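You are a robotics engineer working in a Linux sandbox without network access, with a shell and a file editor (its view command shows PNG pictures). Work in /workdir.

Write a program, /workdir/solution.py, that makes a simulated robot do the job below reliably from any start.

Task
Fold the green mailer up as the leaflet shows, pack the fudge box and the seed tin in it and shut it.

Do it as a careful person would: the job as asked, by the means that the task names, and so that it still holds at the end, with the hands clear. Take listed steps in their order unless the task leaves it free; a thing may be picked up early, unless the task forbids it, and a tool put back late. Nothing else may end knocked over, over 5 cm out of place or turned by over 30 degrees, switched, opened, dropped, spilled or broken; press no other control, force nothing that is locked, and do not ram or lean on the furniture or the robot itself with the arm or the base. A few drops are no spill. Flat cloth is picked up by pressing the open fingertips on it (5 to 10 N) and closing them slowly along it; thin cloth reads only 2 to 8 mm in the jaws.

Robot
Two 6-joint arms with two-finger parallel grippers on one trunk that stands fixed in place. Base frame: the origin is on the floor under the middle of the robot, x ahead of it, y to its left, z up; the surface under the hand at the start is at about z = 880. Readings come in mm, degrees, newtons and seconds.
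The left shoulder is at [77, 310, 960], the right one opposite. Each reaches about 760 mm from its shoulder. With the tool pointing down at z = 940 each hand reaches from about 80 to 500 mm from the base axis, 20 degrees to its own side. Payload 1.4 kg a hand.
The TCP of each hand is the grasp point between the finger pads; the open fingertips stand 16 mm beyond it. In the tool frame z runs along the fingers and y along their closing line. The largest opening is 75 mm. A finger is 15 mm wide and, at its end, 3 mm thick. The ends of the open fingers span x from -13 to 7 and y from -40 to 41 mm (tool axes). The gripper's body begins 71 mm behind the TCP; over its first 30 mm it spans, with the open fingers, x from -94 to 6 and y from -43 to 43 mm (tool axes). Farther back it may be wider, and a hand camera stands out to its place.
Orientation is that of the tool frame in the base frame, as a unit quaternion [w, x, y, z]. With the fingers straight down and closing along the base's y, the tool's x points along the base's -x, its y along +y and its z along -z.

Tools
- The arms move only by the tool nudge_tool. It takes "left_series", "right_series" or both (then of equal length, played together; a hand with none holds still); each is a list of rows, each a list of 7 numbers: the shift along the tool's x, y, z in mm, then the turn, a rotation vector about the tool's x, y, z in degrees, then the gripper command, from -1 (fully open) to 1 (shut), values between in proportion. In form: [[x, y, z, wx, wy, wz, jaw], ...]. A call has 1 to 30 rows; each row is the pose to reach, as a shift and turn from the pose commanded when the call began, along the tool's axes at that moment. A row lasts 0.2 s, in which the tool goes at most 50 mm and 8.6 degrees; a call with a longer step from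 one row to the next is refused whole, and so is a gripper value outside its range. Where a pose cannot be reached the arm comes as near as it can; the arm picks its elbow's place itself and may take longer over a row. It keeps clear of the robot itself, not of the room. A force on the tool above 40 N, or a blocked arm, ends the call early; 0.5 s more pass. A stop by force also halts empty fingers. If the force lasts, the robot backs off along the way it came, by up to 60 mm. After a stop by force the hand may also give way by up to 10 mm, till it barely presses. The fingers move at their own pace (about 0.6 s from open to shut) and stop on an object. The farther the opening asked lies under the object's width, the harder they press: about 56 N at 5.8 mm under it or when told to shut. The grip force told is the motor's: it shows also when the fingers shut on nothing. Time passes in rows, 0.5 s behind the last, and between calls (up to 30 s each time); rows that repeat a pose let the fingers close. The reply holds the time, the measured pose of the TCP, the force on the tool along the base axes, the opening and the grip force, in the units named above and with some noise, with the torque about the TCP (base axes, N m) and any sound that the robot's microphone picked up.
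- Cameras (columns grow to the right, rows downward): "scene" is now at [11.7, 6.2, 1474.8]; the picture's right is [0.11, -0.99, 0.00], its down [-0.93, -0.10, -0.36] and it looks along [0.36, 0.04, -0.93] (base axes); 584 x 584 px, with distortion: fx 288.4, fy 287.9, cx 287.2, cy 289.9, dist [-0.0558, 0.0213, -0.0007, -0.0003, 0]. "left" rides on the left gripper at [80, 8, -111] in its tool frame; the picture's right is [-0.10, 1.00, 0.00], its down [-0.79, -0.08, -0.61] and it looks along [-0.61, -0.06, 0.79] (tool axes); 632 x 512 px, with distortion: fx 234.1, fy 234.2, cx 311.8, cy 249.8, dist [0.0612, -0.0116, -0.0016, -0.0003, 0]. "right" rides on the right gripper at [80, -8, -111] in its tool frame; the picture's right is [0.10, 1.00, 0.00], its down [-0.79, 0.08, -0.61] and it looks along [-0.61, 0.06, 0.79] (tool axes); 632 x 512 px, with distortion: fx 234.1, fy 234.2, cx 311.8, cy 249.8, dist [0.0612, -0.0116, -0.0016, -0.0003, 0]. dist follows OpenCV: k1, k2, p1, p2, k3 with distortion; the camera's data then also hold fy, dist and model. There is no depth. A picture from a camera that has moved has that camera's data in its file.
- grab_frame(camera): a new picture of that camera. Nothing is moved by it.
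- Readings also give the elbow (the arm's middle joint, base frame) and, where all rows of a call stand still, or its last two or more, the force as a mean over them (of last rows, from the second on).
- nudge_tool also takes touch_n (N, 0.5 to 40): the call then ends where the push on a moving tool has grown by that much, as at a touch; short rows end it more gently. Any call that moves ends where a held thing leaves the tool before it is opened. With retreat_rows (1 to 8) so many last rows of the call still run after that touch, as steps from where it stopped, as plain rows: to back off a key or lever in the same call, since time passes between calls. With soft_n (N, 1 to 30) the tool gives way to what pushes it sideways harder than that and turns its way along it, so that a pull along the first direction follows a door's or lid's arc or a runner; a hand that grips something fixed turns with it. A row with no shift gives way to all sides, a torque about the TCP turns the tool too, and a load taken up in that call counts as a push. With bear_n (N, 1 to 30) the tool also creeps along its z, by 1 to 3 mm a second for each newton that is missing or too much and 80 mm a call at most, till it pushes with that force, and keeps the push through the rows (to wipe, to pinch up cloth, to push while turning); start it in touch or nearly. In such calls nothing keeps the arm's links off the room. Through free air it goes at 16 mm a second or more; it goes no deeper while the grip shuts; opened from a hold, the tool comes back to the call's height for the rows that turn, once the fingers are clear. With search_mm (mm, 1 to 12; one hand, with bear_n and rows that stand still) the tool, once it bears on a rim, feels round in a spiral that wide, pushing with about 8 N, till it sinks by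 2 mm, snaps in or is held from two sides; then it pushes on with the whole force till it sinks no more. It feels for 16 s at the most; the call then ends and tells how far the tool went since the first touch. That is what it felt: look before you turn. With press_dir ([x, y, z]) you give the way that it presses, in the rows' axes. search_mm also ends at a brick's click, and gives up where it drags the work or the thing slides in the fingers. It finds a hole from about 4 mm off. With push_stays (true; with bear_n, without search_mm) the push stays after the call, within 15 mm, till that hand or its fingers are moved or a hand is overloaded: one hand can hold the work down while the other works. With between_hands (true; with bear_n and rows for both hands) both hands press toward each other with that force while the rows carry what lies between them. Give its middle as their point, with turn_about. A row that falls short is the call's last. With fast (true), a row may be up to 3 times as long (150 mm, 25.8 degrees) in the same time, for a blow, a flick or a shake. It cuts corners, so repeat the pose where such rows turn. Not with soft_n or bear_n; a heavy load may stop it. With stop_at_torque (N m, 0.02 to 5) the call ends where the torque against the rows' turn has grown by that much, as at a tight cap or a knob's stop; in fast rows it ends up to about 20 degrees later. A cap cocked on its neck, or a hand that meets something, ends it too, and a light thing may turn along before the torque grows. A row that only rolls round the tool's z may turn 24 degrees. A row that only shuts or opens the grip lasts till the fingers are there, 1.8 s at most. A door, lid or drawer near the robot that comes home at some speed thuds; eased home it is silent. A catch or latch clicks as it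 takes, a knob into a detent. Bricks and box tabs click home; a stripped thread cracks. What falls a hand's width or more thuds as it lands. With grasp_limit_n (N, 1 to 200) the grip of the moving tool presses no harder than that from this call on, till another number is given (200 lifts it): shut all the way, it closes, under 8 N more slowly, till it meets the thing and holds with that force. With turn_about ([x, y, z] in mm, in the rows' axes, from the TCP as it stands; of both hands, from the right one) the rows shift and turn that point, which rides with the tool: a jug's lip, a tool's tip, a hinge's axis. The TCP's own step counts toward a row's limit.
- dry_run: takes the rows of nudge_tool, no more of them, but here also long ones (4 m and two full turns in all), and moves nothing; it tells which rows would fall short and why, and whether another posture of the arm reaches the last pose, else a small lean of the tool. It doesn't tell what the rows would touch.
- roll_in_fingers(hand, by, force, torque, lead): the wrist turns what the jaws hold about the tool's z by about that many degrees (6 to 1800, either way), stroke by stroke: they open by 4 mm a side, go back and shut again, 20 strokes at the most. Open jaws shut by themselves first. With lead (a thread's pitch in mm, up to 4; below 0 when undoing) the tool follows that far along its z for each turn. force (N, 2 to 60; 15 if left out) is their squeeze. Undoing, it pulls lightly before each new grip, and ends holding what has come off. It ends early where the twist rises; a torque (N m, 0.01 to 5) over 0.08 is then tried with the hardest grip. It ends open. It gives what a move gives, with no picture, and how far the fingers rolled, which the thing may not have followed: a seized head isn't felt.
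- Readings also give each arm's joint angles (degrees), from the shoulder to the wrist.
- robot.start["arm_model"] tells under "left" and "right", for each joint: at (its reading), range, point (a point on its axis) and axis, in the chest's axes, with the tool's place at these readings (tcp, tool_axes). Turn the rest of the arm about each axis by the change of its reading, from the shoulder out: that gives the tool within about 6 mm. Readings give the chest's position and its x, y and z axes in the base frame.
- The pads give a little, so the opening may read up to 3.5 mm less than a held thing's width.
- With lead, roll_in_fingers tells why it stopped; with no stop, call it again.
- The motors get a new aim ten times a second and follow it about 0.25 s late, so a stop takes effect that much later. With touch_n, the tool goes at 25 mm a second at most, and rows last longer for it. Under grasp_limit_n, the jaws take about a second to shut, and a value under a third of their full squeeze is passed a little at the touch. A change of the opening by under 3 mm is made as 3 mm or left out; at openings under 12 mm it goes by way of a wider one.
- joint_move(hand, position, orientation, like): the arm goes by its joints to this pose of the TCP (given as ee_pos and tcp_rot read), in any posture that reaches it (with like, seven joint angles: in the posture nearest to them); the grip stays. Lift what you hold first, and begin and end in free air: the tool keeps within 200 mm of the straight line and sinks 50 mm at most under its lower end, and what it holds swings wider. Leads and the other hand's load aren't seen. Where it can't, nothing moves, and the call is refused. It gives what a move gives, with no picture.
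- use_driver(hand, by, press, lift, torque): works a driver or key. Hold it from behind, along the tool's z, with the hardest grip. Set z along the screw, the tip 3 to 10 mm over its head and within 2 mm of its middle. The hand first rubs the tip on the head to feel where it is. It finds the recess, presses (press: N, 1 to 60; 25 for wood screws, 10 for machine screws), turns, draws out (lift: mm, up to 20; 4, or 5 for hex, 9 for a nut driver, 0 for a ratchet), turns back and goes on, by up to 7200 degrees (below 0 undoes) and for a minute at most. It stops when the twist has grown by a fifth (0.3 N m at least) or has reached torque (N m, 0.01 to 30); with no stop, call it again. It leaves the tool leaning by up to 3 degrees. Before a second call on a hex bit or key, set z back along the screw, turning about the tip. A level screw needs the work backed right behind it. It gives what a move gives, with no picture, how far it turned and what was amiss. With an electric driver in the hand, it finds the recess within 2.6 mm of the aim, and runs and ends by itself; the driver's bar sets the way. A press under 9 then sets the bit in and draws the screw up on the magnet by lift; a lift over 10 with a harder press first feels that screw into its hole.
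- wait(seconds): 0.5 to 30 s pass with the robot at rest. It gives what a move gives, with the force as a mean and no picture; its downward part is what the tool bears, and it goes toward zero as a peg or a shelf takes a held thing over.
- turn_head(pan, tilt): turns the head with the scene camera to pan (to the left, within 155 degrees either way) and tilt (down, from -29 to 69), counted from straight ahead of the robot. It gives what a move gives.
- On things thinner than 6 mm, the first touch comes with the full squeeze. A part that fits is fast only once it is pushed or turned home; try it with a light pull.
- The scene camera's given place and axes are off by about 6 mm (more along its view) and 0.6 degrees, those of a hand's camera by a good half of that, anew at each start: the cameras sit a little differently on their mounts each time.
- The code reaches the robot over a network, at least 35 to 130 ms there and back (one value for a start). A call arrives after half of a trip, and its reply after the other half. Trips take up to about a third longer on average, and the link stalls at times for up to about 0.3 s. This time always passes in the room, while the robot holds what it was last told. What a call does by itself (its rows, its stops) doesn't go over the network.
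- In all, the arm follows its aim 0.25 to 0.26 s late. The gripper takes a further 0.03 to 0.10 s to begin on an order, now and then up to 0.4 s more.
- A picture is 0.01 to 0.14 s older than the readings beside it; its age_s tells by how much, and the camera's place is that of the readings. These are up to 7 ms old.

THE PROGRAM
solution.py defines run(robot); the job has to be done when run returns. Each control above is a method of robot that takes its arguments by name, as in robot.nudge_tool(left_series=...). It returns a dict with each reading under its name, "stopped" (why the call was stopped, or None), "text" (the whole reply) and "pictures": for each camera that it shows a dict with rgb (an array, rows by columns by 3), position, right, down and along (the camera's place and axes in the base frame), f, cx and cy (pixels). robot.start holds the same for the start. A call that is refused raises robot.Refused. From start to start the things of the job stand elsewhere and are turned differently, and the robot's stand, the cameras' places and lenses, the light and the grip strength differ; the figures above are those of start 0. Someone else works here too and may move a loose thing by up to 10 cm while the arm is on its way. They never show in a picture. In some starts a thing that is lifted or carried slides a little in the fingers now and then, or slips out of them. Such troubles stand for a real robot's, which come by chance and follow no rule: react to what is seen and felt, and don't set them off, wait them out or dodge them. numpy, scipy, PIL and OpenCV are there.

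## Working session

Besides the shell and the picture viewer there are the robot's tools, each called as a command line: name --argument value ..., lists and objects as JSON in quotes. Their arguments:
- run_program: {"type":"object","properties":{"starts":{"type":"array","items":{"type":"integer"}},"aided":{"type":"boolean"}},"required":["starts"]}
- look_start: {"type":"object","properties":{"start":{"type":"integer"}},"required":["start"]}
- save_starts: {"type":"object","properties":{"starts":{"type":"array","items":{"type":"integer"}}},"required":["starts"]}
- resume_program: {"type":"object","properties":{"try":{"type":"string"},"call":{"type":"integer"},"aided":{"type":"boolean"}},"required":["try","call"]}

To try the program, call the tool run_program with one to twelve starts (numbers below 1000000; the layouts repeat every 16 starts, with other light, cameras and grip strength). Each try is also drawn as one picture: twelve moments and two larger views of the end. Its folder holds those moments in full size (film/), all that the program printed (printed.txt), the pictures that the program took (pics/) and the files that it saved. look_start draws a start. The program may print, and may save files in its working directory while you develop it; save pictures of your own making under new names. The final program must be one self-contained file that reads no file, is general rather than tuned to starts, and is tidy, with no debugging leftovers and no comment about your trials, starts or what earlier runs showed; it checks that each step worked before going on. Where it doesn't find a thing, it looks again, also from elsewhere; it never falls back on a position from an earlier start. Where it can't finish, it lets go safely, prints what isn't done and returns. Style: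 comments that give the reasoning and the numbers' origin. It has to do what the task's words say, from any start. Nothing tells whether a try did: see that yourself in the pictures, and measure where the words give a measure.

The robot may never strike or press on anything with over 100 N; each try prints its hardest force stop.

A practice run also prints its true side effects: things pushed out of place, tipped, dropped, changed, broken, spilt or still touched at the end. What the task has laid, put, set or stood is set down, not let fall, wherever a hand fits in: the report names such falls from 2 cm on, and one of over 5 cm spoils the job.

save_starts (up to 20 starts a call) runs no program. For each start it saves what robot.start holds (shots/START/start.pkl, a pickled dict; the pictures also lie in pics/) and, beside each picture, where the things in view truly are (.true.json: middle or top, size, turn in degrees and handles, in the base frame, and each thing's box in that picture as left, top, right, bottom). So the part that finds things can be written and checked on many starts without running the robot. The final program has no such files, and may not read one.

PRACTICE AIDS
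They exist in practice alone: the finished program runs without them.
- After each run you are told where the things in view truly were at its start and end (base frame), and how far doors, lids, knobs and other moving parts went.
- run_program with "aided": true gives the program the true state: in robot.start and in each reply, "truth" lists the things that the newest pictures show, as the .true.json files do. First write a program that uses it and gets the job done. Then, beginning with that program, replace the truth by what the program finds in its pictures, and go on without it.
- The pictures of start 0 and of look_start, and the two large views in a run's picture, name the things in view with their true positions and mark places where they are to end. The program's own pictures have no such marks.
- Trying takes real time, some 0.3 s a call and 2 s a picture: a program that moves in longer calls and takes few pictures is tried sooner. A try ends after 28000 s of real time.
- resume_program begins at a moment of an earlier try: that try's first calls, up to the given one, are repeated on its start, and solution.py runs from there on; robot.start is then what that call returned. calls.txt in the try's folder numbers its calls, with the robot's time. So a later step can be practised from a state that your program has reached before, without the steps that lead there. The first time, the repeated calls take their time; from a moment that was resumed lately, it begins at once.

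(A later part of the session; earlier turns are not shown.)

```bash
cd /workdir; grep -H '^\*\*' runs/*/log.txt | cut -c6-220; cat dev/x1.py | cut -c1-220
```

```text
050_start0/log.txt:** 28 180 6 12: z0=[ 42.3 -87.    6.1] F=[  4.5 -10.3   9.4] | 10.3 7.9 | 10.3 7.9 | 10.4 7.9 | 10.5 7.8 | 10.5 7.9
050_start0/log.txt:** 28 180 6 17: z0=[ 42.5 -85.5   6.7] F=[  5.6 -15.9  11.4] | 9.9 8.9 | 9.9 9.1 | 9.9 9.1 | 10.0 9.1 | 10.1 9.0
050_start0/log.txt:** 40 180 6 17: z0=[ 41.  -81.6   8.5] F=[  5.7 -15.2   7.7] | 10.5 10.3 | 10.6 10.1 | 10.6 10.2 | 10.7 10.1 | 10.7 10.1
050_start0/log.txt:** 18 180 6 14: z0=[ 41.4 -79.2   7.3] F=[  2.8 -12.8   5.7] | 11.0 8.6 | 11.2 8.4 | 11.2 8.4 | 11.3 8.4 | 11.4 8.4
050_start0/log.txt:** 4 180 6 12: z0=[ 41.3 -79.9   5.6] F=[ 2.9 -9.9  5.7] | 0.2 25.3
052_start0/log.txt:** 28 180 6 12: z0=[ 41.4 -86.8   6.5] F=[-8.3 8.0] | 6: 5.4 8.0 -21.6 [-8.5 -3.9] | 11: 9.9 8.1 -21.8 [-7.0 -5.1] | 14: 12.4 8.7 -21.2 [-10.8 -2.6] | 17: 0.0 39.9 17.8 [-1.6 -1.7]
053_start0/log.txt:** 28 180 6 16: z0=[ 41.8 -84.5   6.8] F=[-13.8 9.4] | 6: 6.2 8.5 -19.4 [-12.2 -5.1] | 11: 10.8 8.7 -19.4 [-10.8 -4.5] | 14: 13.7 8.8 -19.7 [-11.1 -4.5] | 17: 0.0 45.8 27.9 [-1.9 0.1]
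053_start0/log.txt:** 28 180 6 20: z0=[ 40.6 -79.4   8.4] F=[-18.1 3.3] | 6: 7.0 9.7 -14.2 [-13.8 -4.0] | 11: 11.6 9.7 -13.6 [-13.4 -3.4] | 14: 0.1 41.5 26.5 [2.0 -2.1]
053_start0/log.txt:** 15 180 6 16: z0=[ 38.6 -73.8   8.1] F=[-13.0 3.9] | 6: -0.0 29.8 25.7 [0.5 -2.4]
054_start0/log.txt:** 0 180 4 7 5: 1.8 [-1.3 2.0] z0=[-87.9   2.5] F=[-8.2 4.0] | 4: 2.7 3.5 | 8: 6.6 3.9 | 11: 0.1 17.1
054_start0/log.txt:** 0 180 4 7 9: 2.0 [-1.1 0.7] z0=[-88.1   2. ] F=[-8.4 11.8] | 4: 3.2 3.7 | 8: 6.2 3.6 | 11: 0.1 17.5
054_start0/log.txt:** 5 180 4 7 7: 2.1 [-2.9 0.7] z0=[-88.    2.4] F=[-0.5 10.7] | 4: 3.7 3.4 | 8: 7.0 4.2 | 11: 0.2 18.4
054_start0/log.txt:** 12 180 4 7 7: 2.8 [-1.3 5.6] z0=[-88.3   3.2] F=[-8.3 9.4] | 4: 3.5 4.4 | 8: 6.5 5.3 | 11: 0.2 20.3
054_start0/log.txt:** 28 180 4 7 11: 4.1 [-2.3 4.9] z0=[-89.4   3.3] F=[-7.2 23.9] | 4: 4.0 5.7 | 8: 6.6 6.8 | 11: 0.2 23.3
054_start0/log.txt:** 28 180 0 7 7: 4.0 [-5.8 12.3] z0=[-88.2   3.4] F=[-11.0 16.1] | 4: 0.8 10.5
054_start0/log.txt:** 0 180 0 7 7: 1.4 [-4.4 8.5] z0=[-87.7   0.9] F=[-8.1 11.2] | 4: 2.3 1.7 | 8: 0.7 8.5
057_start5/log.txt:** (40, 0, 25) table at 4.2 lag=[-4.2 24.5  5. ] F=[-2.5 11.6] BA=-0.0 FR=-0.0
057_start5/log.txt:** no (28, 0, 25) -23.203330015692877
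057_start5/log.txt:** no (12, 0, 25) -50.9175004480186
057_start5/log.txt:** no (28, 0, 0) -20.71942164500487

FINE = 0.3
def experiment(s):
    arm, holder = s.right, s.left
    def on_arc(lean, azimuth, pitch, angle, force, off=0, drop=0):
        pad = apply(folded('front', {'front': angle}), (85, -131, 0)); jaws = turn(U, pitch)
        tip = pad + OPEN / 2 * jaws[:, 1] + [0, -off, 7 * abs(sind(lean)) - drop]
        return s.aim(arm, tip, jaws @ leaning(lean, 0, azimuth), OPEN, force * V)
    hold = lambda f=0: s.aim(holder, (0, 45, CARD + 2), leaning(30, 5, -90), 0, (0, -f, -24))
    s.approach(holder, lambda: hold().withdrawn(0, 45)); s.move({holder: [hold().withdrawn(0, 3), hold()]})
    s.approach(arm, lambda: on_arc(8, 180, 4, 0, 0, 9, -45))
    for lean, az, pitch, f, drop in ((0, 180, 4, 7, 5), (0, 180, 4, 7, 9), (5, 180, 4, 7, 7), (12, 180, 4, 7, 7), (28, 180, 4, 7, 11), (28, 180, 0, 7, 7), (0, 180, 0, 7, 7)):
        A = lambda *a, **k: on_arc(lean, az, pitch, *a, **k)
        s.move({arm: [A(0, 0, 8, -8), A(0, 0, 5, 2.5)]}, step=15)
        z = lambda: apply(inv(s.box.pose) @ arm.true_pose(arm.read(s.reply)), TIP * Z)
        F = lambda: ints((s.box.pose[:3, :3].T @ s.reply["right_force"])[1:])
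        out = f'** {lean} {az} {pitch} {f} {drop}: {z()[2]:.1f} {F()}'
        s.move({arm: [A(0, f, drop=2), A(0, f, drop=2), A(0, f, drop=drop)], holder: [hold(f / 2)]}, step=12, hold=1)
        out += f' z0={z()[1:]} F={F()}'
        for k in (4, 8, 11, 14):
            s.move({arm: [A(k, f, drop=1)]}, step=10)
            a = s.robot.ang['front']; out += f' | {k}: {a:.1f} {z()[2] - 64.5 * sind(a):.1f}'
            if a < k / 3: break
        log(out)
        s.move({arm: [A(k, 0, 6)], holder: [hold()]}, step=20)
```

```bash
cd /workdir; for s in 12 2 8; do echo "## $s"; grep -v 'travel:' runs/062_start$s/log.txt | sed -n '/^== 5/,/look [0-9]* step/p' | cut -c1-190 | tail -n +7; done
```

```text
## 12
[168 241] raise_side:1261<lock_right_side r[222 -21 31] d[0 1 -1] F[1 0 3] w0.0 M[388 135 762]-88/11
[169 243] raise_side:1268<lock_right_side l[-76 -73 29] d[1 2 2] F[-2 -1 9] w2.2 r[95 -19 114] d[1 -1 -1] F[3 -3 2] w0.0 M[388 133 742]-88 LOW=1 RFE=92 RIW=7 RWT=8 ROW=91 RBE=92
[170 244] raise_side:1269<lock_right_side l[-76 -65 30] d[1 1 1] F[-3 -2 5] w2.2 r[90 -18 85] d[6 -2 -7] F[2 0 4] w62.7 M[388 133 741]-88 RFE=90 RIW=19 RWT=26 FR=91 RBE=95
[171 246] release:841<lock_right_side l[-105 -63 87] d[1 0 1] F[1 0 -2] w38.1
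   look 175 approach moved[-2.6  2.6  0.7] err[-1.   0.6  0.6] RBE=88/95 ROW=89/90 RWT=26/26 RIW=21/19 5s
[176 252] pinch:980<lock_right_side l[-108 49 63] d[0 0 -2] F[-1 0 3] w2.0 M[388 134 741]-88 LW=10
[177 254] lock_right_side:1311<counted l[-107 23 46] d[-1 -1 -1] F[-1 2 8] w2.0 M[391 135 741]-89 RBE=90 RW=-4
   look 180 lock_right_side moved[-2.3  1.7 -1. ] err[-1.4 -0.8  0.6] BA=90/92 6s
[181 256] roll_over:1278<lock_right_side r[82 -21 46] d[1 1 0] F[3 -3 3] w62.7 RIW=73 RWT=33 BA=92
[182 258] roll_over:1280<lock_right_side r[89 -19 17] d[3 -1 -2] F[1 0 1] w38.1 M[391 137 741]-89 RIW=118 RWT=32
[183 259] roll_over:1283<lock_right_side r[92 -19 12] d[7 -1 -2] F[4 -3 2] w30.2 M[390 137 741]-89 RIW=130 RWT=29
[184 260] roll_over:1284<lock_right_side r[102 -18 10] d[0 -2 0] F[-4 3 0] w8.4 RIW=124 RWT=56
[185 262] roll_over:1288<lock_right_side r[103 -19 8] d[2 -1 1] F[-1 -1 12] w9.0 RIW=121 RWT=59
[186 264] roll_over:1290<lock_right_side r[101 -18 23] d[4 -2 2] F[-1 1 -2] w30.2 M[393 136 742]-88 RIW=116 RWT=46
[187 266] release:841<lock_right_side r[106 -39 85] d[-1 1 2] F[0 1 -2] w38.1 M[390 137 742]-89 RIW=75 RWT=30 ROW=58 RW=-2
[188 267] release:841<lock_right_side l[-108 -9 103] d[0 -1 2] F[0 4 -1] w35.0 M[390 137 741]-89 RBE=86
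   look 193 step moved[-3.1 -0.3 -0.5] err[-2.5 -0.2  0.2] FR=91/90 BA=72/73 RFE=72/88 RBE=70/86 ROW=73/51 RWT=74/29 RIW=124/69 5s
## 2
[172 242] raise_side:1261<lock_right_side r[222 -21 30] d[0 1 0] F[1 0 3] w0.0
[173 244] raise_side:1268<lock_right_side l[-75 -74 30] d[1 3 1] F[-1 -1 11] w2.0 r[97 -20 114] d[0 0 -1] F[3 -4 1] w0.0 M[387 134 742]-88 RFE=91 LOW=1 ROW=90 RBE=91 RWT=7 RIW=6
[174 246] raise_side:1269<lock_right_side l[-74 -65 31] d[0 1 0] F[-1 -3 9] w2.0 r[91 -18 84] d[4 -2 -6] F[1 0 6] w62.9 M[388 134 741]-88 FR=92 RBE=95 RWT=27 RIW=18
[175 247] release:841<lock_right_side l[-103 -64 88] d[1 1 1] F[0 2 1] w38.0
   look 179 approach moved[-2.5  0.7  0.4] err[-0.8 -2.5 -0.1] ROW=88/90 RWT=27/27 RIW=21/19 5s
[180 253] pinch:980<lock_right_side l[-109 48 61] d[0 0 -1] F[0 3 3] w2.0 LW=10
[181 255] lock_right_side:1311<counted l[-110 21 44] d[1 1 1] F[-1 2 6] w2.0 M[389 135 741]-89 BA=92 RBE=90 RW=-5
   look 184 lock_right_side moved[-1.3  1.1 -0.1] err[-1.1 -2.5  0.8] BA=91/92 6s
[185 257] roll_over:1278<lock_right_side r[82 -20 46] d[1 0 -1] F[2 -2 3] w62.9 FR=89 RWT=34 RW=-3 RIW=72
[186 258] roll_over:1280<lock_right_side r[88 -18 18] d[4 -2 -3] F[4 -3 3] w39.1 M[389 137 741]-89 RIW=116
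[187 259] roll_over:1283<lock_right_side r[93 -17 11] d[6 -3 -1] F[4 -5 1] w29.0 M[388 138 741]-89 RWT=32 RIW=128
[188 261] roll_over:1284<lock_right_side r[101 -18 10] d[1 -2 0] F[-1 0 1] w8.4 RWT=55 RIW=124
[189 263] roll_over:1288<lock_right_side r[102 -19 6] d[3 -1 3] F[-2 0 8] w9.3 RWT=60 RIW=120
[190 264] roll_over:1290<lock_right_side r[101 -18 23] d[4 -2 2] F[-1 0 -2] w30.2 M[390 137 741]-88 RWT=47 RIW=117
[191 266] release:841<lock_right_side r[106 -38 85] d[-1 -1 2] F[-4 3 -2] w38.3 M[388 137 741]-89 RFE=86 ROW=57 RWT=30 RIW=75
[192 268] release:841<lock_right_side l[-110 -8 104] d[0 0 1] F[0 2 -1] w35.1 RBE=85
   look 197 step moved[-0.9  0.7 -0.7] err[-0.  -0.8  0.2] FR=88/88 BA=73/73 RFE=72/85 RBE=86/85 ROW=90/51 RWT=99/30 RIW=102/69 5s
## 8
[190 261] raise_side:1261<lock_right_side r[222 -20 29] d[0 0 1] F[2 -1 2] w0.0
[191 263] raise_side:1268<lock_right_side l[-75 -74 30] d[1 1 0] F[0 1 10] w2.2 r[96 -21 114] d[1 1 -1] F[3 -4 1] w0.0 M[390 173 742]-88 ROW=91 RFE=93 RWT=8 RBE=92 RIW=7 LOW=1
[192 265] raise_side:1269<lock_right_side l[-74 -67 31] d[1 0 0] F[0 -1 4] w2.2 r[91 -18 85] d[5 -2 -7] F[1 0 5] w63.1 M[391 173 741]-88 FR=91 RFE=90 RWT=26 RBE=95 RIW=19
[193 267] release:841<lock_right_side l[-102 -67 87] d[0 1 2] F[1 -1 -1] w38.2
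   look 197 approach moved[-1.4  0.4  1.1] err[ 0.8 -1.2  0.2] RBE=87/95 ROW=89/90 RWT=27/27 RIW=20/19 5s
[198 272] pinch:980<lock_right_side l[-109 48 62] d[-1 0 -1] F[0 0 3] w1.9
[199 274] lock_right_side:1311<counted l[-109 23 45] d[0 -1 0] F[0 -1 4] w1.9 M[392 174 741]-89 RBE=90
   look 202 lock_right_side moved[-1.7  1.6 -0.8] err[ 0.1 -0.7  0.4] BA=91/62 5s
[203 276] roll_over:1278<lock_right_side r[84 -21 45] d[-1 1 0] F[4 -2 3] w60.3 M[393 175 741]-89 RWT=85
[204 278] roll_over:1280<lock_right_side r[89 -19 19] d[3 -1 -4] F[4 -3 4] w37.0 M[392 176 741]-89 RWT=99 RIW=51
[205 279] roll_over:1283<lock_right_side r[92 -19 13] d[7 -1 -3] F[3 -2 1] w31.0 M[392 177 741]-89 RIW=61
[206 281] roll_over:1284<lock_right_side r[100 -19 13] d[2 -1 -3] F[-4 4 4] w8.4 M[392 178 741]-89 RWT=68 RIW=112 LBE=86
[207 283] roll_over:1288<lock_right_side r[102 -19 4] d[3 -1 5] F[1 -2 6] w9.4 RWT=77 RIW=103
[208 285] roll_over:1290<lock_right_side r[106 -20 23] d[-1 0 2] F[-3 2 -1] w30.4
[209 287] release:841<lock_right_side r[104 -39 83] d[1 0 4] F[-2 3 -1] w38.4
[210 289] release:841<lock_right_side l[-111 -18 97] d[0 -1 -1] F[-1 2 -2] w34.9 LBE=85
   look 215 step moved[-4.3  0.4 -0.4] err[-0.2 -0.4  0. ] FR=91/91 BA=83/84 RFE=86/90 RBE=82/90 RWT=85/78 RIW=101/102 5s
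```

```bash
cd /workdir; wc -l src/*.py dev/*.py | tail -50; cat src/f_job.py
```

```text
    12 dev/g1.py
     1 dev/g1x.py
    16 dev/g2.py
     1 dev/g2x.py
    17 dev/g3.py
    14 dev/g4.py
    19 dev/g5.py
    44 dev/geo.py
    18 dev/k1.py
    22 dev/k2.py
    66 dev/kin.py
    50 dev/lab.py
    13 dev/mk.py
    12 dev/mont.py
   107 dev/mot.py
    21 dev/o1.py
    11 dev/o10.py
    47 dev/o11.py
    10 dev/o12.py
    24 dev/o13.py
    45 dev/o14.py
    18 dev/o15.py
    11 dev/o16.py
    17 dev/o17.py
     9 dev/o18.py
    14 dev/o19.py
    17 dev/o2.py
    35 dev/o3.py
    16 dev/o4.py
    48 dev/o5.py
    14 dev/o6.py
    14 dev/o7.py
     9 dev/o8.py
    27 dev/o9.py
    83 dev/off.py
     9 dev/opt.py
    71 dev/plan.py
    44 dev/plan_views.py
    33 dev/probe1.py
    46 dev/probe2.py
    53 dev/setup.py
    76 dev/steps.py
    17 dev/stiff.py
    22 dev/tips.py
    10 dev/top.py
   181 dev/vis.py
   103 dev/wrap.py
    25 dev/x1.py
    28 dev/x2.py
  3506 total
# --------------------------------------------------------------------------------------- job

class Packer(Body):
    """The job. Every step begins and ends with both hands free."""

    def __init__(self, robot):
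        super().__init__(robot)
        self.seen = {}  # the folds as last seen; self.box has them as they should be by now
        self.table = None

    # ----------------------------------------------------------------------- looking and checking

    def aim(self, *arguments, **options):
        return self.box.aim(*arguments, **options)

    def fold(self, name):
        return self.box.folds.get(name, 0)

    def expect(self, folds):
        self.box = self.box.bent(folds)

    def look(self):
        views = [self.view()] + [self.view(arm) for arm in self.arms]
        expected = {name: self.fold(name) for name in PANELS
                    if self.fold(name) != self.seen.get(name, 0)}
        self.box = track(views, Box(self.box.pose, self.seen), expected)
        self.seen = self.box.folds

    def approach(self, stand_offs):
        """Travel to aims near the mailer (by arm, as functions, since the mailer may be moved
        meanwhile) and look, until the hands stand where they should."""
        for _ in range(3):
            for arm, aim in stand_offs.items():
                self.travel(arm, aim())
            self.look()
            if all(apart(arm.aim.pose, aim().pose)[0] < 15 for arm, aim in stand_offs.items()):
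                return
        raise Trouble('the mailer does not lie still')

    def park(self, arm):
        """Out of the scene camera's way, beside the table's middle."""
        spot = [300, 480, 970] if arm is self.left else [270, -380, 980]
        self.travel(arm, Aim(pose(turn(V, 180), spot), OPEN))

    def watch(self, arm):
        """Point the hand at the mailer from its side, where the camera sees walls and lid edge-on.
        Of the postures that do so, the nearest one is best."""
        site = Box(level(*self.box.pose[:3, 3], -90), {})
        postures = [leaning(*lean, azimuth) for lean in ((58, 0), (58, 30), (45, 30))
                    for azimuth in (0, -40, 190)]
        aims = [site.aim(arm, (0, 30, 50) - 235 * axes[:, 2], axes, OPEN) for axes in postures]
        aims.sort(key=lambda aim: abs(arm.solve(aim.pose)[0][5] - arm.solve(arm.aim.pose)[0][5]) // 60)
        self.travel(arm, self.choose(aims, lambda aim: [{arm: aim}]))

    def step(self, what, action, done):
        """Do an action, stand back and look, and repeat it if it has not worked."""
        for _ in range(3):
            if done():
                return
            try:
                action()
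            except (Trouble, self.robot.Refused) as trouble:
                print(f'{what}: {trouble}')
                for arm in self.arms:
                    self.release(arm)
            for arm in self.arms:
                self.watch(arm)
            self.look()
        if not done():
            raise Trouble('it did not work in three goes')

    # ------------------------------------------------------------------------------- getting ready

    def find_blank(self):
        """The flat blank by the scene camera as it is read, turning the head if need be."""
        for pan in (None, 10, 50, -30):
            if pan is not None:
                self.robot.turn_head(pan=pan, tilt=65)
            view = self.picture('scene')
            rough = search_box(view, self.box, 400, np.arange(-180, 180, 5), cell=8)[1]
            score, blank = search_box(view, rough, 20, np.arange(-4, 5), cell=3)
            if score > 0.6:
                return view, blank
        raise Trouble('the mailer is not to be seen')

    def viewpoints(self, arm):
        """Five postures like those of the work, as unlike each other as can be, from which the
        hand's camera sees a good part of the blank past the fingers."""
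        rng = np.random.default_rng(0)
        site, cloud = Box(level(*self.box.pose[:3, 3], -90), {}), self.box.cloud()
        aims = []
        for _ in range(400):
            aim = site.aim(arm, rng.uniform([-40, -90, 75], [200, 90, 150]),
                           leaning(*rng.uniform([0, -15, -200], [60, 40, 20])), OPEN)
            x, y, z = apply(inv(aim.pose @ arm.mount), cloud).T
            visible = (np.abs(x) < 1.25 * z) & (y > -z) & (y < 0.4 * np.abs(x) - 0.1 * z)
            if visible.mean() > 0.45 and self.ease({arm: aim}) > 20:
                aims.append(aim)
        if len(aims) < 5:
            raise Trouble(f'the mailer lies out of reach of the {arm.name} hand')
        angles = np.array([arm.solve(aim.pose)[0] for aim in aims])
        angles /= angles.std(0)
        chosen = [np.linalg.norm(angles - angles.mean(0), axis=1).argmin()]
        while len(chosen) < 5:
            chosen.append(np.linalg.norm(angles[:, None] - angles[chosen], axis=2).min(1).argmax())
        return [aims[k] for k in sorted(chosen, key=lambda k: angles[k, 5])]

    def get_ready(self):
        """Calibrate arms and cameras on the flat blank, which must lie still meanwhile."""
        for arm in self.arms:
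            self.park(arm)
        _, blank = self.find_blank()
        for _ in range(3):
            self.box, shots = blank, {arm: [] for arm in self.arms}
            for arm in self.arms:
                for aim in self.viewpoints(arm):
                    self.travel(arm, aim)
                    shots[arm].append(self.picture(arm.name))
                self.park(arm)
            scene, blank = self.find_blank()
            if (apart(blank.pose, self.box.pose) < [6, 2.5]).all():
                break
        else:
            raise Trouble('the mailer does not lie still')
        self.box = calibrate(shots, blank)
        for arm in self.arms:
            arm.aim = Aim(arm.true_pose(arm.command), OPEN)
        read = scene.pose
        fit_box([scene], self.box, (0, 0, 0), {}, (6, 0.6), (14, 10, 6, 4, 3, 3))
        self.scene_error = inv(read) @ scene.pose
        self.table = Table(scene, self.box)

    # ---------------------------------------------------------------------------- moving the mailer

    def pinch(self, arm, grip):
        """Close the open jaws on card; empty they would read 0, on one layer they read 2."""
        self.move({arm: [grip.opened(arm.aim.gap), grip.opened(0)]}, step=25, hold=2)
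        if self.width(arm) < 0.8:
            raise Trouble(f'the {arm.name} hand has missed the card')

    def feel_table(self, arm, aim):
        """How far below an aim the fingertip meets the table. It is felt for in small steps,
        because along its fingers the arm is stiff (up to 8 N per mm)."""
        felt = []
        for drop in range(-4, 11, 2):
            self.move({arm: [aim.moved(shift(-drop * Z))]})
            felt.append(np.array([self.lag(arm)[2], self.reply[arm.name + '_force'][2]]))
            if (felt[-1] - felt[0] > [1.5, 6]).any():
                return drop - felt[-1][0]
        raise Trouble(f'the {arm.name} hand does not meet the table')

    def free_way(self, x, y):
        """Poses through which the mailer can be slid, without meeting anything or leaving the
        table, to as near x, y as can be, with the lid pointing away from the robot."""
        start = self.box.pose
        cloud = Box(np.eye(4), self.box.folds).cloud()
        cloud = cloud[cloud[:, 2] < 50]  # the rest passes over the goods
        handle = shift([75, -68, 0])  # where it is held

        def room(at):
            return self.table.room(apply(at, cloud))

        def passable(way):
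            return all(room(between(A @ handle, B @ handle, share) @ inv(handle)) >= needed
                       for A, B in zip([start] + way, way) for share in np.arange(0.1, 1.05, 0.1))

        needed = min(room(start) - 2, 4)
        changes = product(range(-50, 51, 10), range(-40, 141, 10), range(-20, 21, 5))
        # A mm toward or away from the robot, or a degree, costs more reach than a mm sideways.
        for dx, dy, angle in sorted(changes, key=lambda d: np.linalg.norm(np.multiply(d, (2.5, 1, 12)))):
            site = level(x + dx, y + dy, start[2, 3], angle - 90)
            sideways_first = pose(site[:3, :3], [start[0, 3], *site[1:3, 3]])
            for way in ([site], [sideways_first, site]):
                if room(site) > 9 and passable(way):
                    return way
        raise Trouble('there is no room on the table')

    def push_blank(self):
        """Nearer than x = 220 the shoulder plate keeps the hands from the blank's front edge. So
        push the side that is farther out by its edge, till that half of the front is clear."""
        def shortfall(arm):
            return 226 - apply(self.box.pose, (-85 * arm.side, -131, 0))[0]

        def at_edge(posture, travel, drop=0, force=0):
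            return self.aim(arm, (205, travel - 68, 2 - drop), leaning(*posture), 0, force * V)

        arm = min(self.arms, key=shortfall)
        for _ in range(4):
            if shortfall(arm) < 7:
                return
            # At these leans the wrist stands over the fingertip, which slides without jamming.
            how = self.choose([(14, 0, 180), (-14, 0, 0), (0, -14, 90)],
                              lambda how: [{arm: at_edge(how, -9, -45)}])
            self.approach({arm: lambda: at_edge(how, -9, -45)})
            drop = self.feel_table(arm, at_edge(how, -9))
            self.move({arm: [at_edge(how, -9, drop - 3), at_edge(how, -9, drop - 1.2)]}, hold=1)
            # The blank turns as it goes, so the front moves only 0.6 times as far as the finger.
            travel = min(shortfall(arm) / 0.6, 45)
            self.move({arm: [at_edge(how, travel, drop - 1.2, 1.5)]}, step=8, hold=1)
            self.move({arm: [at_edge(how, travel - 12, -5), at_edge(how, travel - 12, -45)]})
            self.look()

    def hold_front(self, arm, way=()):
        """Pinch the front wall, slide the mailer through the poses of a way and hold it down.
        Returns the aim of that grip."""
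        def grip(box, option):
            point = apply(folded('base', box.folds), (option[0], -68, 30))
            return box.aim(arm, point, leaning(option[1], 3, option[2]))

        boxes = [Box(at, {}) for at in way]
        option = self.choose(product((75, 35), (28, 40, 15), (180, 0)),
                             lambda option: [{arm: grip(box, option)} for box in [self.box] + boxes])
        self.approach({arm: lambda: grip(self.box, option).withdrawn(66).opened(40)})
        self.pinch(arm, grip(self.box, option))
        self.expect({'base': 0})
        if way:
            self.box = Box(way[-1], self.box.folds)
            self.move({arm: [grip(box, option).moved(shift(2 * Z)) for box in boxes]},
                      step=16, swing=5)
        self.move({arm: [grip(self.box, option).pressing(-6 * Z)]})
        return grip(self.box, option)

    def slide(self, x, y):
        """Bring the mailer to a workplace, unless it lies there already."""
        way = self.free_way(x, y)
        if (apart(self.box.pose, way[-1]) > [15, 5]).any():
            self.hold_front(self.right, way)
            self.release(self.right)
            self.expect({'base': self.seen.get('base', 0)})

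    def tilted(self, arm, grip, roll, pitch):
        """A grip turned so that it rolls the mailer over the base's edge on this hand's side.
        The weight hangs behind a grip on the front wall; pitch bends that wall to bear it."""
        motion = about([-108 * arm.side, 0, 0], V, -roll * arm.side) @ about([0, -66.5, 1.5], U, pitch)
        return grip.moved(shift(Z) @ self.box.pose @ motion @ inv(self.box.pose))

    def push(self, arm, name, folds, point, axes, force=0):
        """The aim of shut fingers behind a point of a panel, with the creases at these angles."""
        frame = folded(name, {**self.box.folds, **folds})
        return self.aim(arm, apply(frame, (*point, CARD / 2 - 7)), axes, 0, force * frame[:3, 2])

    # ---------------------------------------------------------------------------- front and back

    def on_one_finger(self, arm, point, side, gap, posture, pitch, force):
        """The aim that stands the near (side 1) or far (-1) finger on a point."""
        lean, azimuth, yaw = posture
        jaws = turn(Z, yaw) @ turn(U, pitch)
        # The finger is 15 mm wide, so it stands on a corner when it leans.
        return self.aim(arm, point + side * gap / 2 * jaws[:, 1] + 7 * sind(lean) * Z,
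                        jaws @ leaning(lean, 0, azimuth), gap, force)

    def raise_front(self):
        """No finger gets under flat card, but a pad pressed against the cut edge lifts it by
        friction. That is too weak for the front crease, 65 mm away, and enough for the back one,
        198 mm away. So the other hand holds the back wall down while all before it is lifted. The
        bend that stays keeps the edge in the air, and the finger takes it again, lower down. Now
        the holding hand steps over onto the base, and the front wall can be pushed over."""
        def on_arc(how, angle, force=10, off=0, drop=0, hinge=-66.5):
            arm, u, posture, pitch, _ = how
            # From 40 degrees on, the edge slides up the pad and the tip gets behind the wall.
            radius = np.interp(angle, [40, 80], [131 + hinge, 53])
            point = np.array([u, hinge - radius * cosd(angle) - off, radius * sind(angle) - drop])
            toward = np.array([0, sind(max(angle, 90)), cosd(max(angle, 90))])
            # Yawed by 3 degrees, the finger meets the edge with its lowest corner.
            return self.on_one_finger(
                arm, point, 1, np.interp(angle, [33, 68], [OPEN, 22]), (*posture, 3),
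                np.interp(angle, [50, 150], [pitch, 25]), force * toward)

        def hold(how, pitch, gap=46, against=0):
            # Nearly in line with the push, or that would spin the blank round the holding finger.
            arm, u, *_, (lean, yaw) = how
            point = np.array([40 - u, 86 - gap * (pitch > 0), CARD - 1.5])
            return self.on_one_finger(self.other(arm), point, np.sign(pitch), gap, (lean, 180, yaw),
< truncated lines 325-511 >
...)
            return self.aim(left, apply(frame, (149, 110.5, CARD / 2)),
                            frame[:3, :3] @ turn(Z, -38) @ turn(U, 90))

        self.raise_side(right, self.hold_front(left), 11.5, 10, 30)
        self.release(left)
        self.approach({left: lambda: on_ear(self.fold('back')).withdrawn(55).opened(35)})
        self.pinch(left, on_ear(self.fold('back')))
        self.move({left: [on_ear(90), on_ear(91).pressing(-6 * Z)]}, step=8, swing=5, hold=1)
        self.expect({'back': 90})
        self.look()
        self.roll_over(right)
        self.release(right)
        self.release(left, 35)

    def hold_right_side(self):
        right = self.right
        self.approach({right: lambda: self.at_side(right, 105, 25, 0, 40).withdrawn(65)})
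        grip = self.at_side(right, 105, 25, 0)
        self.pinch(right, grip)
        self.move({right: [grip.pressing(-6 * Z)]})
        return grip

    def push_wing_back(self):
        """Lifting the lid has bent its left wing forward, where the rising side would catch it."""
        def before_wing(wing, lid):
            point = self.on_panel('right wing', {'right wing': wing, 'lid': lid}, 138, 195, 7)
            return self.aim(self.left, point, turn(V, 52) @ leaning(0, 18, -90))

        self.approach({self.left: lambda: before_wing(45, 0).withdrawn(60)})
        self.expect({'left wing': -5, 'lid': -4})
        # The lid's crease gives nearly as much as the wing's.
        self.move({self.left: [before_wing(45, 0), before_wing(-32, -22)]}, hold=5)
        self.move({self.left: [before_wing(-8, -8), before_wing(-8, -8).withdrawn(70)]})

    def lock_left_side(self):
        grip = self.hold_right_side()
        if not self.ears_in(self.left):
            self.fold_ears(self.left)
        for _ in range(3):
            if self.fold('left wing') > 2:
                self.push_wing_back()
                self.watch(self.left)
                self.look()
        self.raise_side(self.left, grip, 8, 0, 6)
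        self.look()
        self.roll_over(self.left)
        self.release(self.left)
        # Packing and shutting need the mailer midway between the arms.
        self.watch(self.left)
        grips = []
        for at in self.free_way(385, 55):
            self.box = Box(at, self.box.folds)
            grips.append(self.at_side(self.right, 105, 25, 0))
        self.move({self.right: [grip.moved(shift(3 * Z)) for grip in grips] + grips[-1:]},
                  step=15, swing=5, hold=1)
        self.release(self.right)

    # -------------------------------------------------------------------------------------- goods

    def find(self, name):
        """Look for a good with the scene camera: with the arms aside, and with the head turned."""
        near = level(430, -50, self.box.pose[2, 3] + BOARD + GOODS[name][2] / 2, 0)
        for pan in (None, None, -30, 10):
            view = self.view()
            good = find_good(view, name, near, 380)
            if good is not None:
                # With wood all round, it lies on the table and not on the board.
                around = apply(good, np.insert(SQUARE * GOODS[name][:2] * [0.3, 0.9], 2, 0, axis=1))
                columns, rows = view.project(around).T
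                return good @ shift(-BOARD * map_coordinates(view.wood, [rows, columns], order=0).all() * Z)
            for arm in self.arms:
                self.park(arm)
            if pan is not None:
                self.robot.turn_head(pan=pan, tilt=65)
        raise Trouble(f'the {name} is not to be seen')

    def pack(self, name, u, squeeze):
        """Take a good by its long sides and set it down u mm to the right of the base's middle.
        There the hand must lean 28 degrees away from the open lid. If it cannot take the good at
        that slant, the good touches down with one end and swivels level in the light grip."""
        def grip(arm, slant, angle):
            foot = good @ level(0, 0, -GOODS[name][2] / 2, angle)
            return Box(foot, {}).aim(arm, (0, 3, 4), leaning(0, slant, -90), OPEN)

        def stances(how):
            return [{how[0]: aim} for aim in (grip(*how), grip(*how).withdrawn(55, 30))]

        def place():
            return self.aim(arm, (-arm.side * u, 4, CARD + 4), leaning(0, max(how[1], 28), -90))

        def holds():
            return self.width(arm) > GOODS[name][1] - 7

        def check_grip():
            if not holds():
                raise Trouble(f'the {name} is not in the hand')

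        def set_down(aim, above):
            self.move({arm: [aim.withdrawn(0, above), aim.withdrawn(0, 15), aim]}, hold=1)
            self.move({arm: [aim.opened(63)] * 2}, grasp_limit_n=200)
            self.move({arm: [aim.opened(63).withdrawn(20, 55)]}, step=30)

        self.park(self.right)
        good = self.find(name)
        for _ in range(4):
            how = self.choose(product(self.arms[::-1], (28, 40, 14, 0), (90, -90)), stances)
            arm = how[0]
            if arm is self.left:
                self.park(self.right)
            self.travel(arm, grip(*how).withdrawn(55, 30))
            before, good = good, find_good(self.view(arm), name, good, 120)
            if good is None:
                self.park(arm)
                good = self.find(name)
            elif (apart(before, good) < [15, 20]).all():
                break
        else:
            raise Trouble(f'the {name} does not lie still')
        self.move({arm: [grip(*how).withdrawn(0, 30), grip(*how)]}, step=25, hold=1)
        taken = arm.aim.opened(0)
        self.move({arm: [taken]}, grasp_limit_n=squeeze)
        check_grip()
        load = [(x, 0, 12 - x * sind(how[1]), 32) for x in (-30, 0, 30)]
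        try:
            self.move({arm: [taken.withdrawn(0, 35)]}, step=15)
            check_grip()
            self.travel(arm, place().withdrawn(0, 100), load)
            check_grip()
            self.look()
            set_down(place(), 90)
        finally:
            if arm.aim.gap == 0 and holds():  # something went wrong on the way: put it back
                self.travel(arm, taken.withdrawn(0, 35), load)
                set_down(taken, 30)

    def is_packed(self, name):
        """Whether the scene camera shows the good on the base, clear of walls and wings."""
        near = self.box.pose @ shift((CARD + GOODS[name][2] / 2) * Z)
        good = find_good(self.view(), name, near, 60)
        if good is None:
            return False
        corners = np.insert(SQUARE * GOODS[name][:2] / 2, 2, 0, axis=1)
        return bool((np.abs(apply(inv(near) @ good, corners)[:, :2]) < [88, 72]).all())

    # ---------------------------------------------------------------------------------------- lid

    def on_panel(self, name, folds, u, v, inside=0):
        """A point of the blank, inside mm off the middle of the card, with these folds changed."""
        return apply(folded(name, {**self.box.folds, **folds}), (u, v, CARD / 2 + inside))

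    def take_flap(self):
        """The left hand holds the lid by the tuck flap."""
        def grip():
            tilt = self.fold('back') + self.fold('lid') + self.fold('flap') - 90
            return self.aim(self.left, self.on_panel('flap', {}, 60, 286.5),
                            turn(U, tilt) @ leaning(50, 0, 0))

        self.approach({self.left: lambda: grip().withdrawn(60).opened(50)})
        self.pinch(self.left, grip())

    def fold_flap(self):
        """One left finger pushes the flap over, till the other comes down behind the lid and the
        jaws can squeeze the two together. The right hand, which holds the lid, bears the push."""
        left, right, held = self.left, self.right, self.right.aim

        def jaws(angle, gap, force=0, radius=45):
            tilt = turn(U, self.fold('back') + self.fold('lid') - 90)
            axes = tilt @ leaning(55, 10, 0)
            finger = self.on_panel('flap', {'flap': angle}, 45, 261.5 + radius, -3)
            return self.aim(left, finger + gap / 2 * axes[:, 1], axes, gap,
                            -force * (turn(U, angle) @ tilt)[:, 1])

        self.approach({left: lambda: jaws(-20, 55, radius=100)})
        self.expect({'flap': 65})
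        self.move({left: [jaws(-20, 55)]})
        for angle, gap in ((10, 55), (50, 55), (90, 55), (108, 50), (122, 40)):
            push = jaws(angle, gap, 5)
            self.move({left: [push], right: [held.pressing(-push.force * [1, 1, 0] * (angle < 90))]})
        self.move({left: [left.aim]}, hold=5)
        self.move({left: [jaws(105, 58), jaws(80, 58), jaws(55, 58), jaws(40, 58, radius=85)]})

    def fold_wing(self, arm):
        """The open jaws come from behind the wing and slide over the lid's edge, which wedges the
        wing in; shut, they press it flat against the lid. It springs back to about 100 degrees."""
        def fork(u, inside, gap=62):
            axes = turn(U, self.fold('back') + self.fold('lid') - 90) @ leaning(*posture)
            return self.aim(arm, self.on_panel('lid', {}, u, 193.5, inside), axes, gap)

        posture = (75, 0, 180) if arm is self.right else (55, 0, 0)
        self.approach({arm: lambda: fork(180, -48)})
        self.expect({arm.name + ' wing': 170})
        self.move({arm: [fork(140, -48), fork(130, -10), fork(100, 8)]}, step=18)
        self.move({arm: [fork(68, 8)]}, step=12)
        self.move({arm: [fork(68, 2, 0)]}, hold=3)
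        return [fork(68, 2)] * 3 + [fork(110, 8), fork(160, 0)]

    def fold_lid_edges(self):
        left, right = self.left, self.right
        self.take_flap()
        right_off = self.fold_wing(right)
        self.release(left)
        left_off = self.fold_wing(left)
        self.move({left: [left.aim]}, hold=15)
        self.expect({'left wing': 100})
        self.move({left: left_off}, step=16)
        self.fold_flap()
        self.expect({'right wing': 100})
        self.move({right: right_off}, step=16)

    def lid_edges_in(self):
        return min(self.fold('left wing'), self.fold('right wing')) > 86 and self.fold('flap') > 48

    def shut(self):
        """The flap has to be bent past square to get in behind the front wall. So the left hand
        presses the lid half down, takes the corner of lid and flap between its jaws and squeezes
        it while it guides the flap in; a right finger keeps the mailer from sliding away."""
        left, right = self.left, self.right
        flap = self.fold('flap')

        def jaws(pitch):
            return turn(U, pitch) @ leaning(27, 0, 180)

        def one_finger(point, side, pitch, gap, force):
            tip = point + side * gap / 2 * np.array([0, cosd(pitch), sind(pitch)])
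            return self.aim(left, tip, jaws(pitch), gap, force)

        def on_corner(lid, off, force=(0, 0, 0)):
            point = self.on_panel('flap', {'lid': lid, 'flap': flap}, 0, 275.5, -1.5) + off * Z
            return one_finger(point, 1, 15 - lid / 4, 68, force)

        def astride(lid, flap, force=0):
            back = self.on_panel('lid', {'lid': lid}, 0, 221.5, -1.5)
            front = self.on_panel('flap', {'lid': lid, 'flap': flap}, 0, 301.5, -1.5)
            return self.aim(left, (back + front) / 2, jaws(lid + flap / 2 - 90),
                            np.linalg.norm(back - front), force * V)

        def on_lid(lid, pitch, force=0, off=0):
            point = self.on_panel('lid', {'lid': lid}, 0, 221.5, -1.5 - off)
            return one_finger(point, -1, pitch, 50, -force * Z)

        def backstop(force=0, off=0):
            return self.aim(right, (25, 71 + off, 42), leaning(50, -15, -80), 0, -force * V)

        self.approach({left: lambda: on_corner(self.fold('lid'), 25)})
        start = self.fold('lid')
        self.move({left: [on_corner(start, 2, (0, -1, -5))]
                   + [on_corner(lid, 0, (0, -1.5, lid / 10 - 8)) for lid in (8, 16, 25, 37, 50)
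                      if lid > start] + [astride(56, flap)]}, step=12)
        self.expect({'lid': 52, 'flap': 72})
        self.approach({right: lambda: backstop(off=24).withdrawn(45)})
        self.move({right: [backstop(off=13), backstop()]})
        for way, force in ([(52, 85)], 2), ([(55, 97), (57, 109)], 4), ([(66, 109)], 4), ([(73, 108)], 3):
            self.move({left: [astride(*angles, force) for angles in way], right: [backstop(force)]},
                      step=12, hold=1)
        self.expect({'lid': 90, 'flap': 90})
        self.move({left: [on_lid(74, 25), on_lid(77, 10), on_lid(84, 0), on_lid(90, -8, 3),
                          on_lid(91, -8, 10)]}, step=8, hold=6)
        self.move({left: [on_lid(90, -8, off=off) for off in (0, 8, 25, 60)],
                   right: [backstop(off=20), backstop(off=24).withdrawn(45)]}, step=12)

    def let_go(self):
        """Open both hands and take them away, as far as that can still be done."""
        for action, arm in product((self.release, self.park), self.arms):
            try:
                action(arm)
            except (Trouble, self.robot.Refused) as trouble:
                print(f'The {arm.name} hand stays where it is: {trouble}.')

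    def steps(self):
        """What is to be done, how, and what shows that it is done."""
        return [
            ('raise the front wall', self.raise_front, lambda: self.fold('front') > 80),
            # At first the finger would lift the base, so that is held. Then the lid sweeps over the
            # base, and holding the side panel next to it is enough.
            ('lift the lid', lambda: self.raise_back(45, 76, 0), lambda: self.fold('back') > 25),
            ('raise the back wall', lambda: self.raise_back(178, 136, 20),
             lambda: self.fold('back') > 57),
            ('fold the left ears in', self.fold_left_ears, lambda: self.ears_in(self.left)),
            ('fold the right ears in', self.fold_right_ears, lambda: self.ears_in(self.right)),
            ('lock the right side', self.lock_right_side, lambda: self.side_locked(self.right)),
            ('lock the left side', self.lock_left_side, lambda: self.side_locked(self.left)),
            # 9 N carry the light carton and leave it whole; the tin bears more.
            ('pack the fudge box', lambda: self.pack('fudge box', -34, 9),
             lambda: self.is_packed('fudge box')),
            ('pack the seed tin', lambda: self.pack('seed tin', 38, 16),
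             lambda: self.is_packed('seed tin')),
            ('fold wings and flap in', self.fold_lid_edges, self.lid_edges_in),
            ('shut the lid', self.shut, lambda: self.fold('lid') > 86 and self.fold('flap') > 80)]


def run(robot):
    packer = Packer(robot)
    steps = packer.steps()
    try:
        packer.get_ready()
        while steps:
            packer.step(*steps[0])
            steps.pop(0)
    except (Trouble, robot.Refused) as trouble:
        print(f'Stopped: {trouble}. Not done: {"; ".join(step[0] for step in steps)}.')
        packer.let_go()
```

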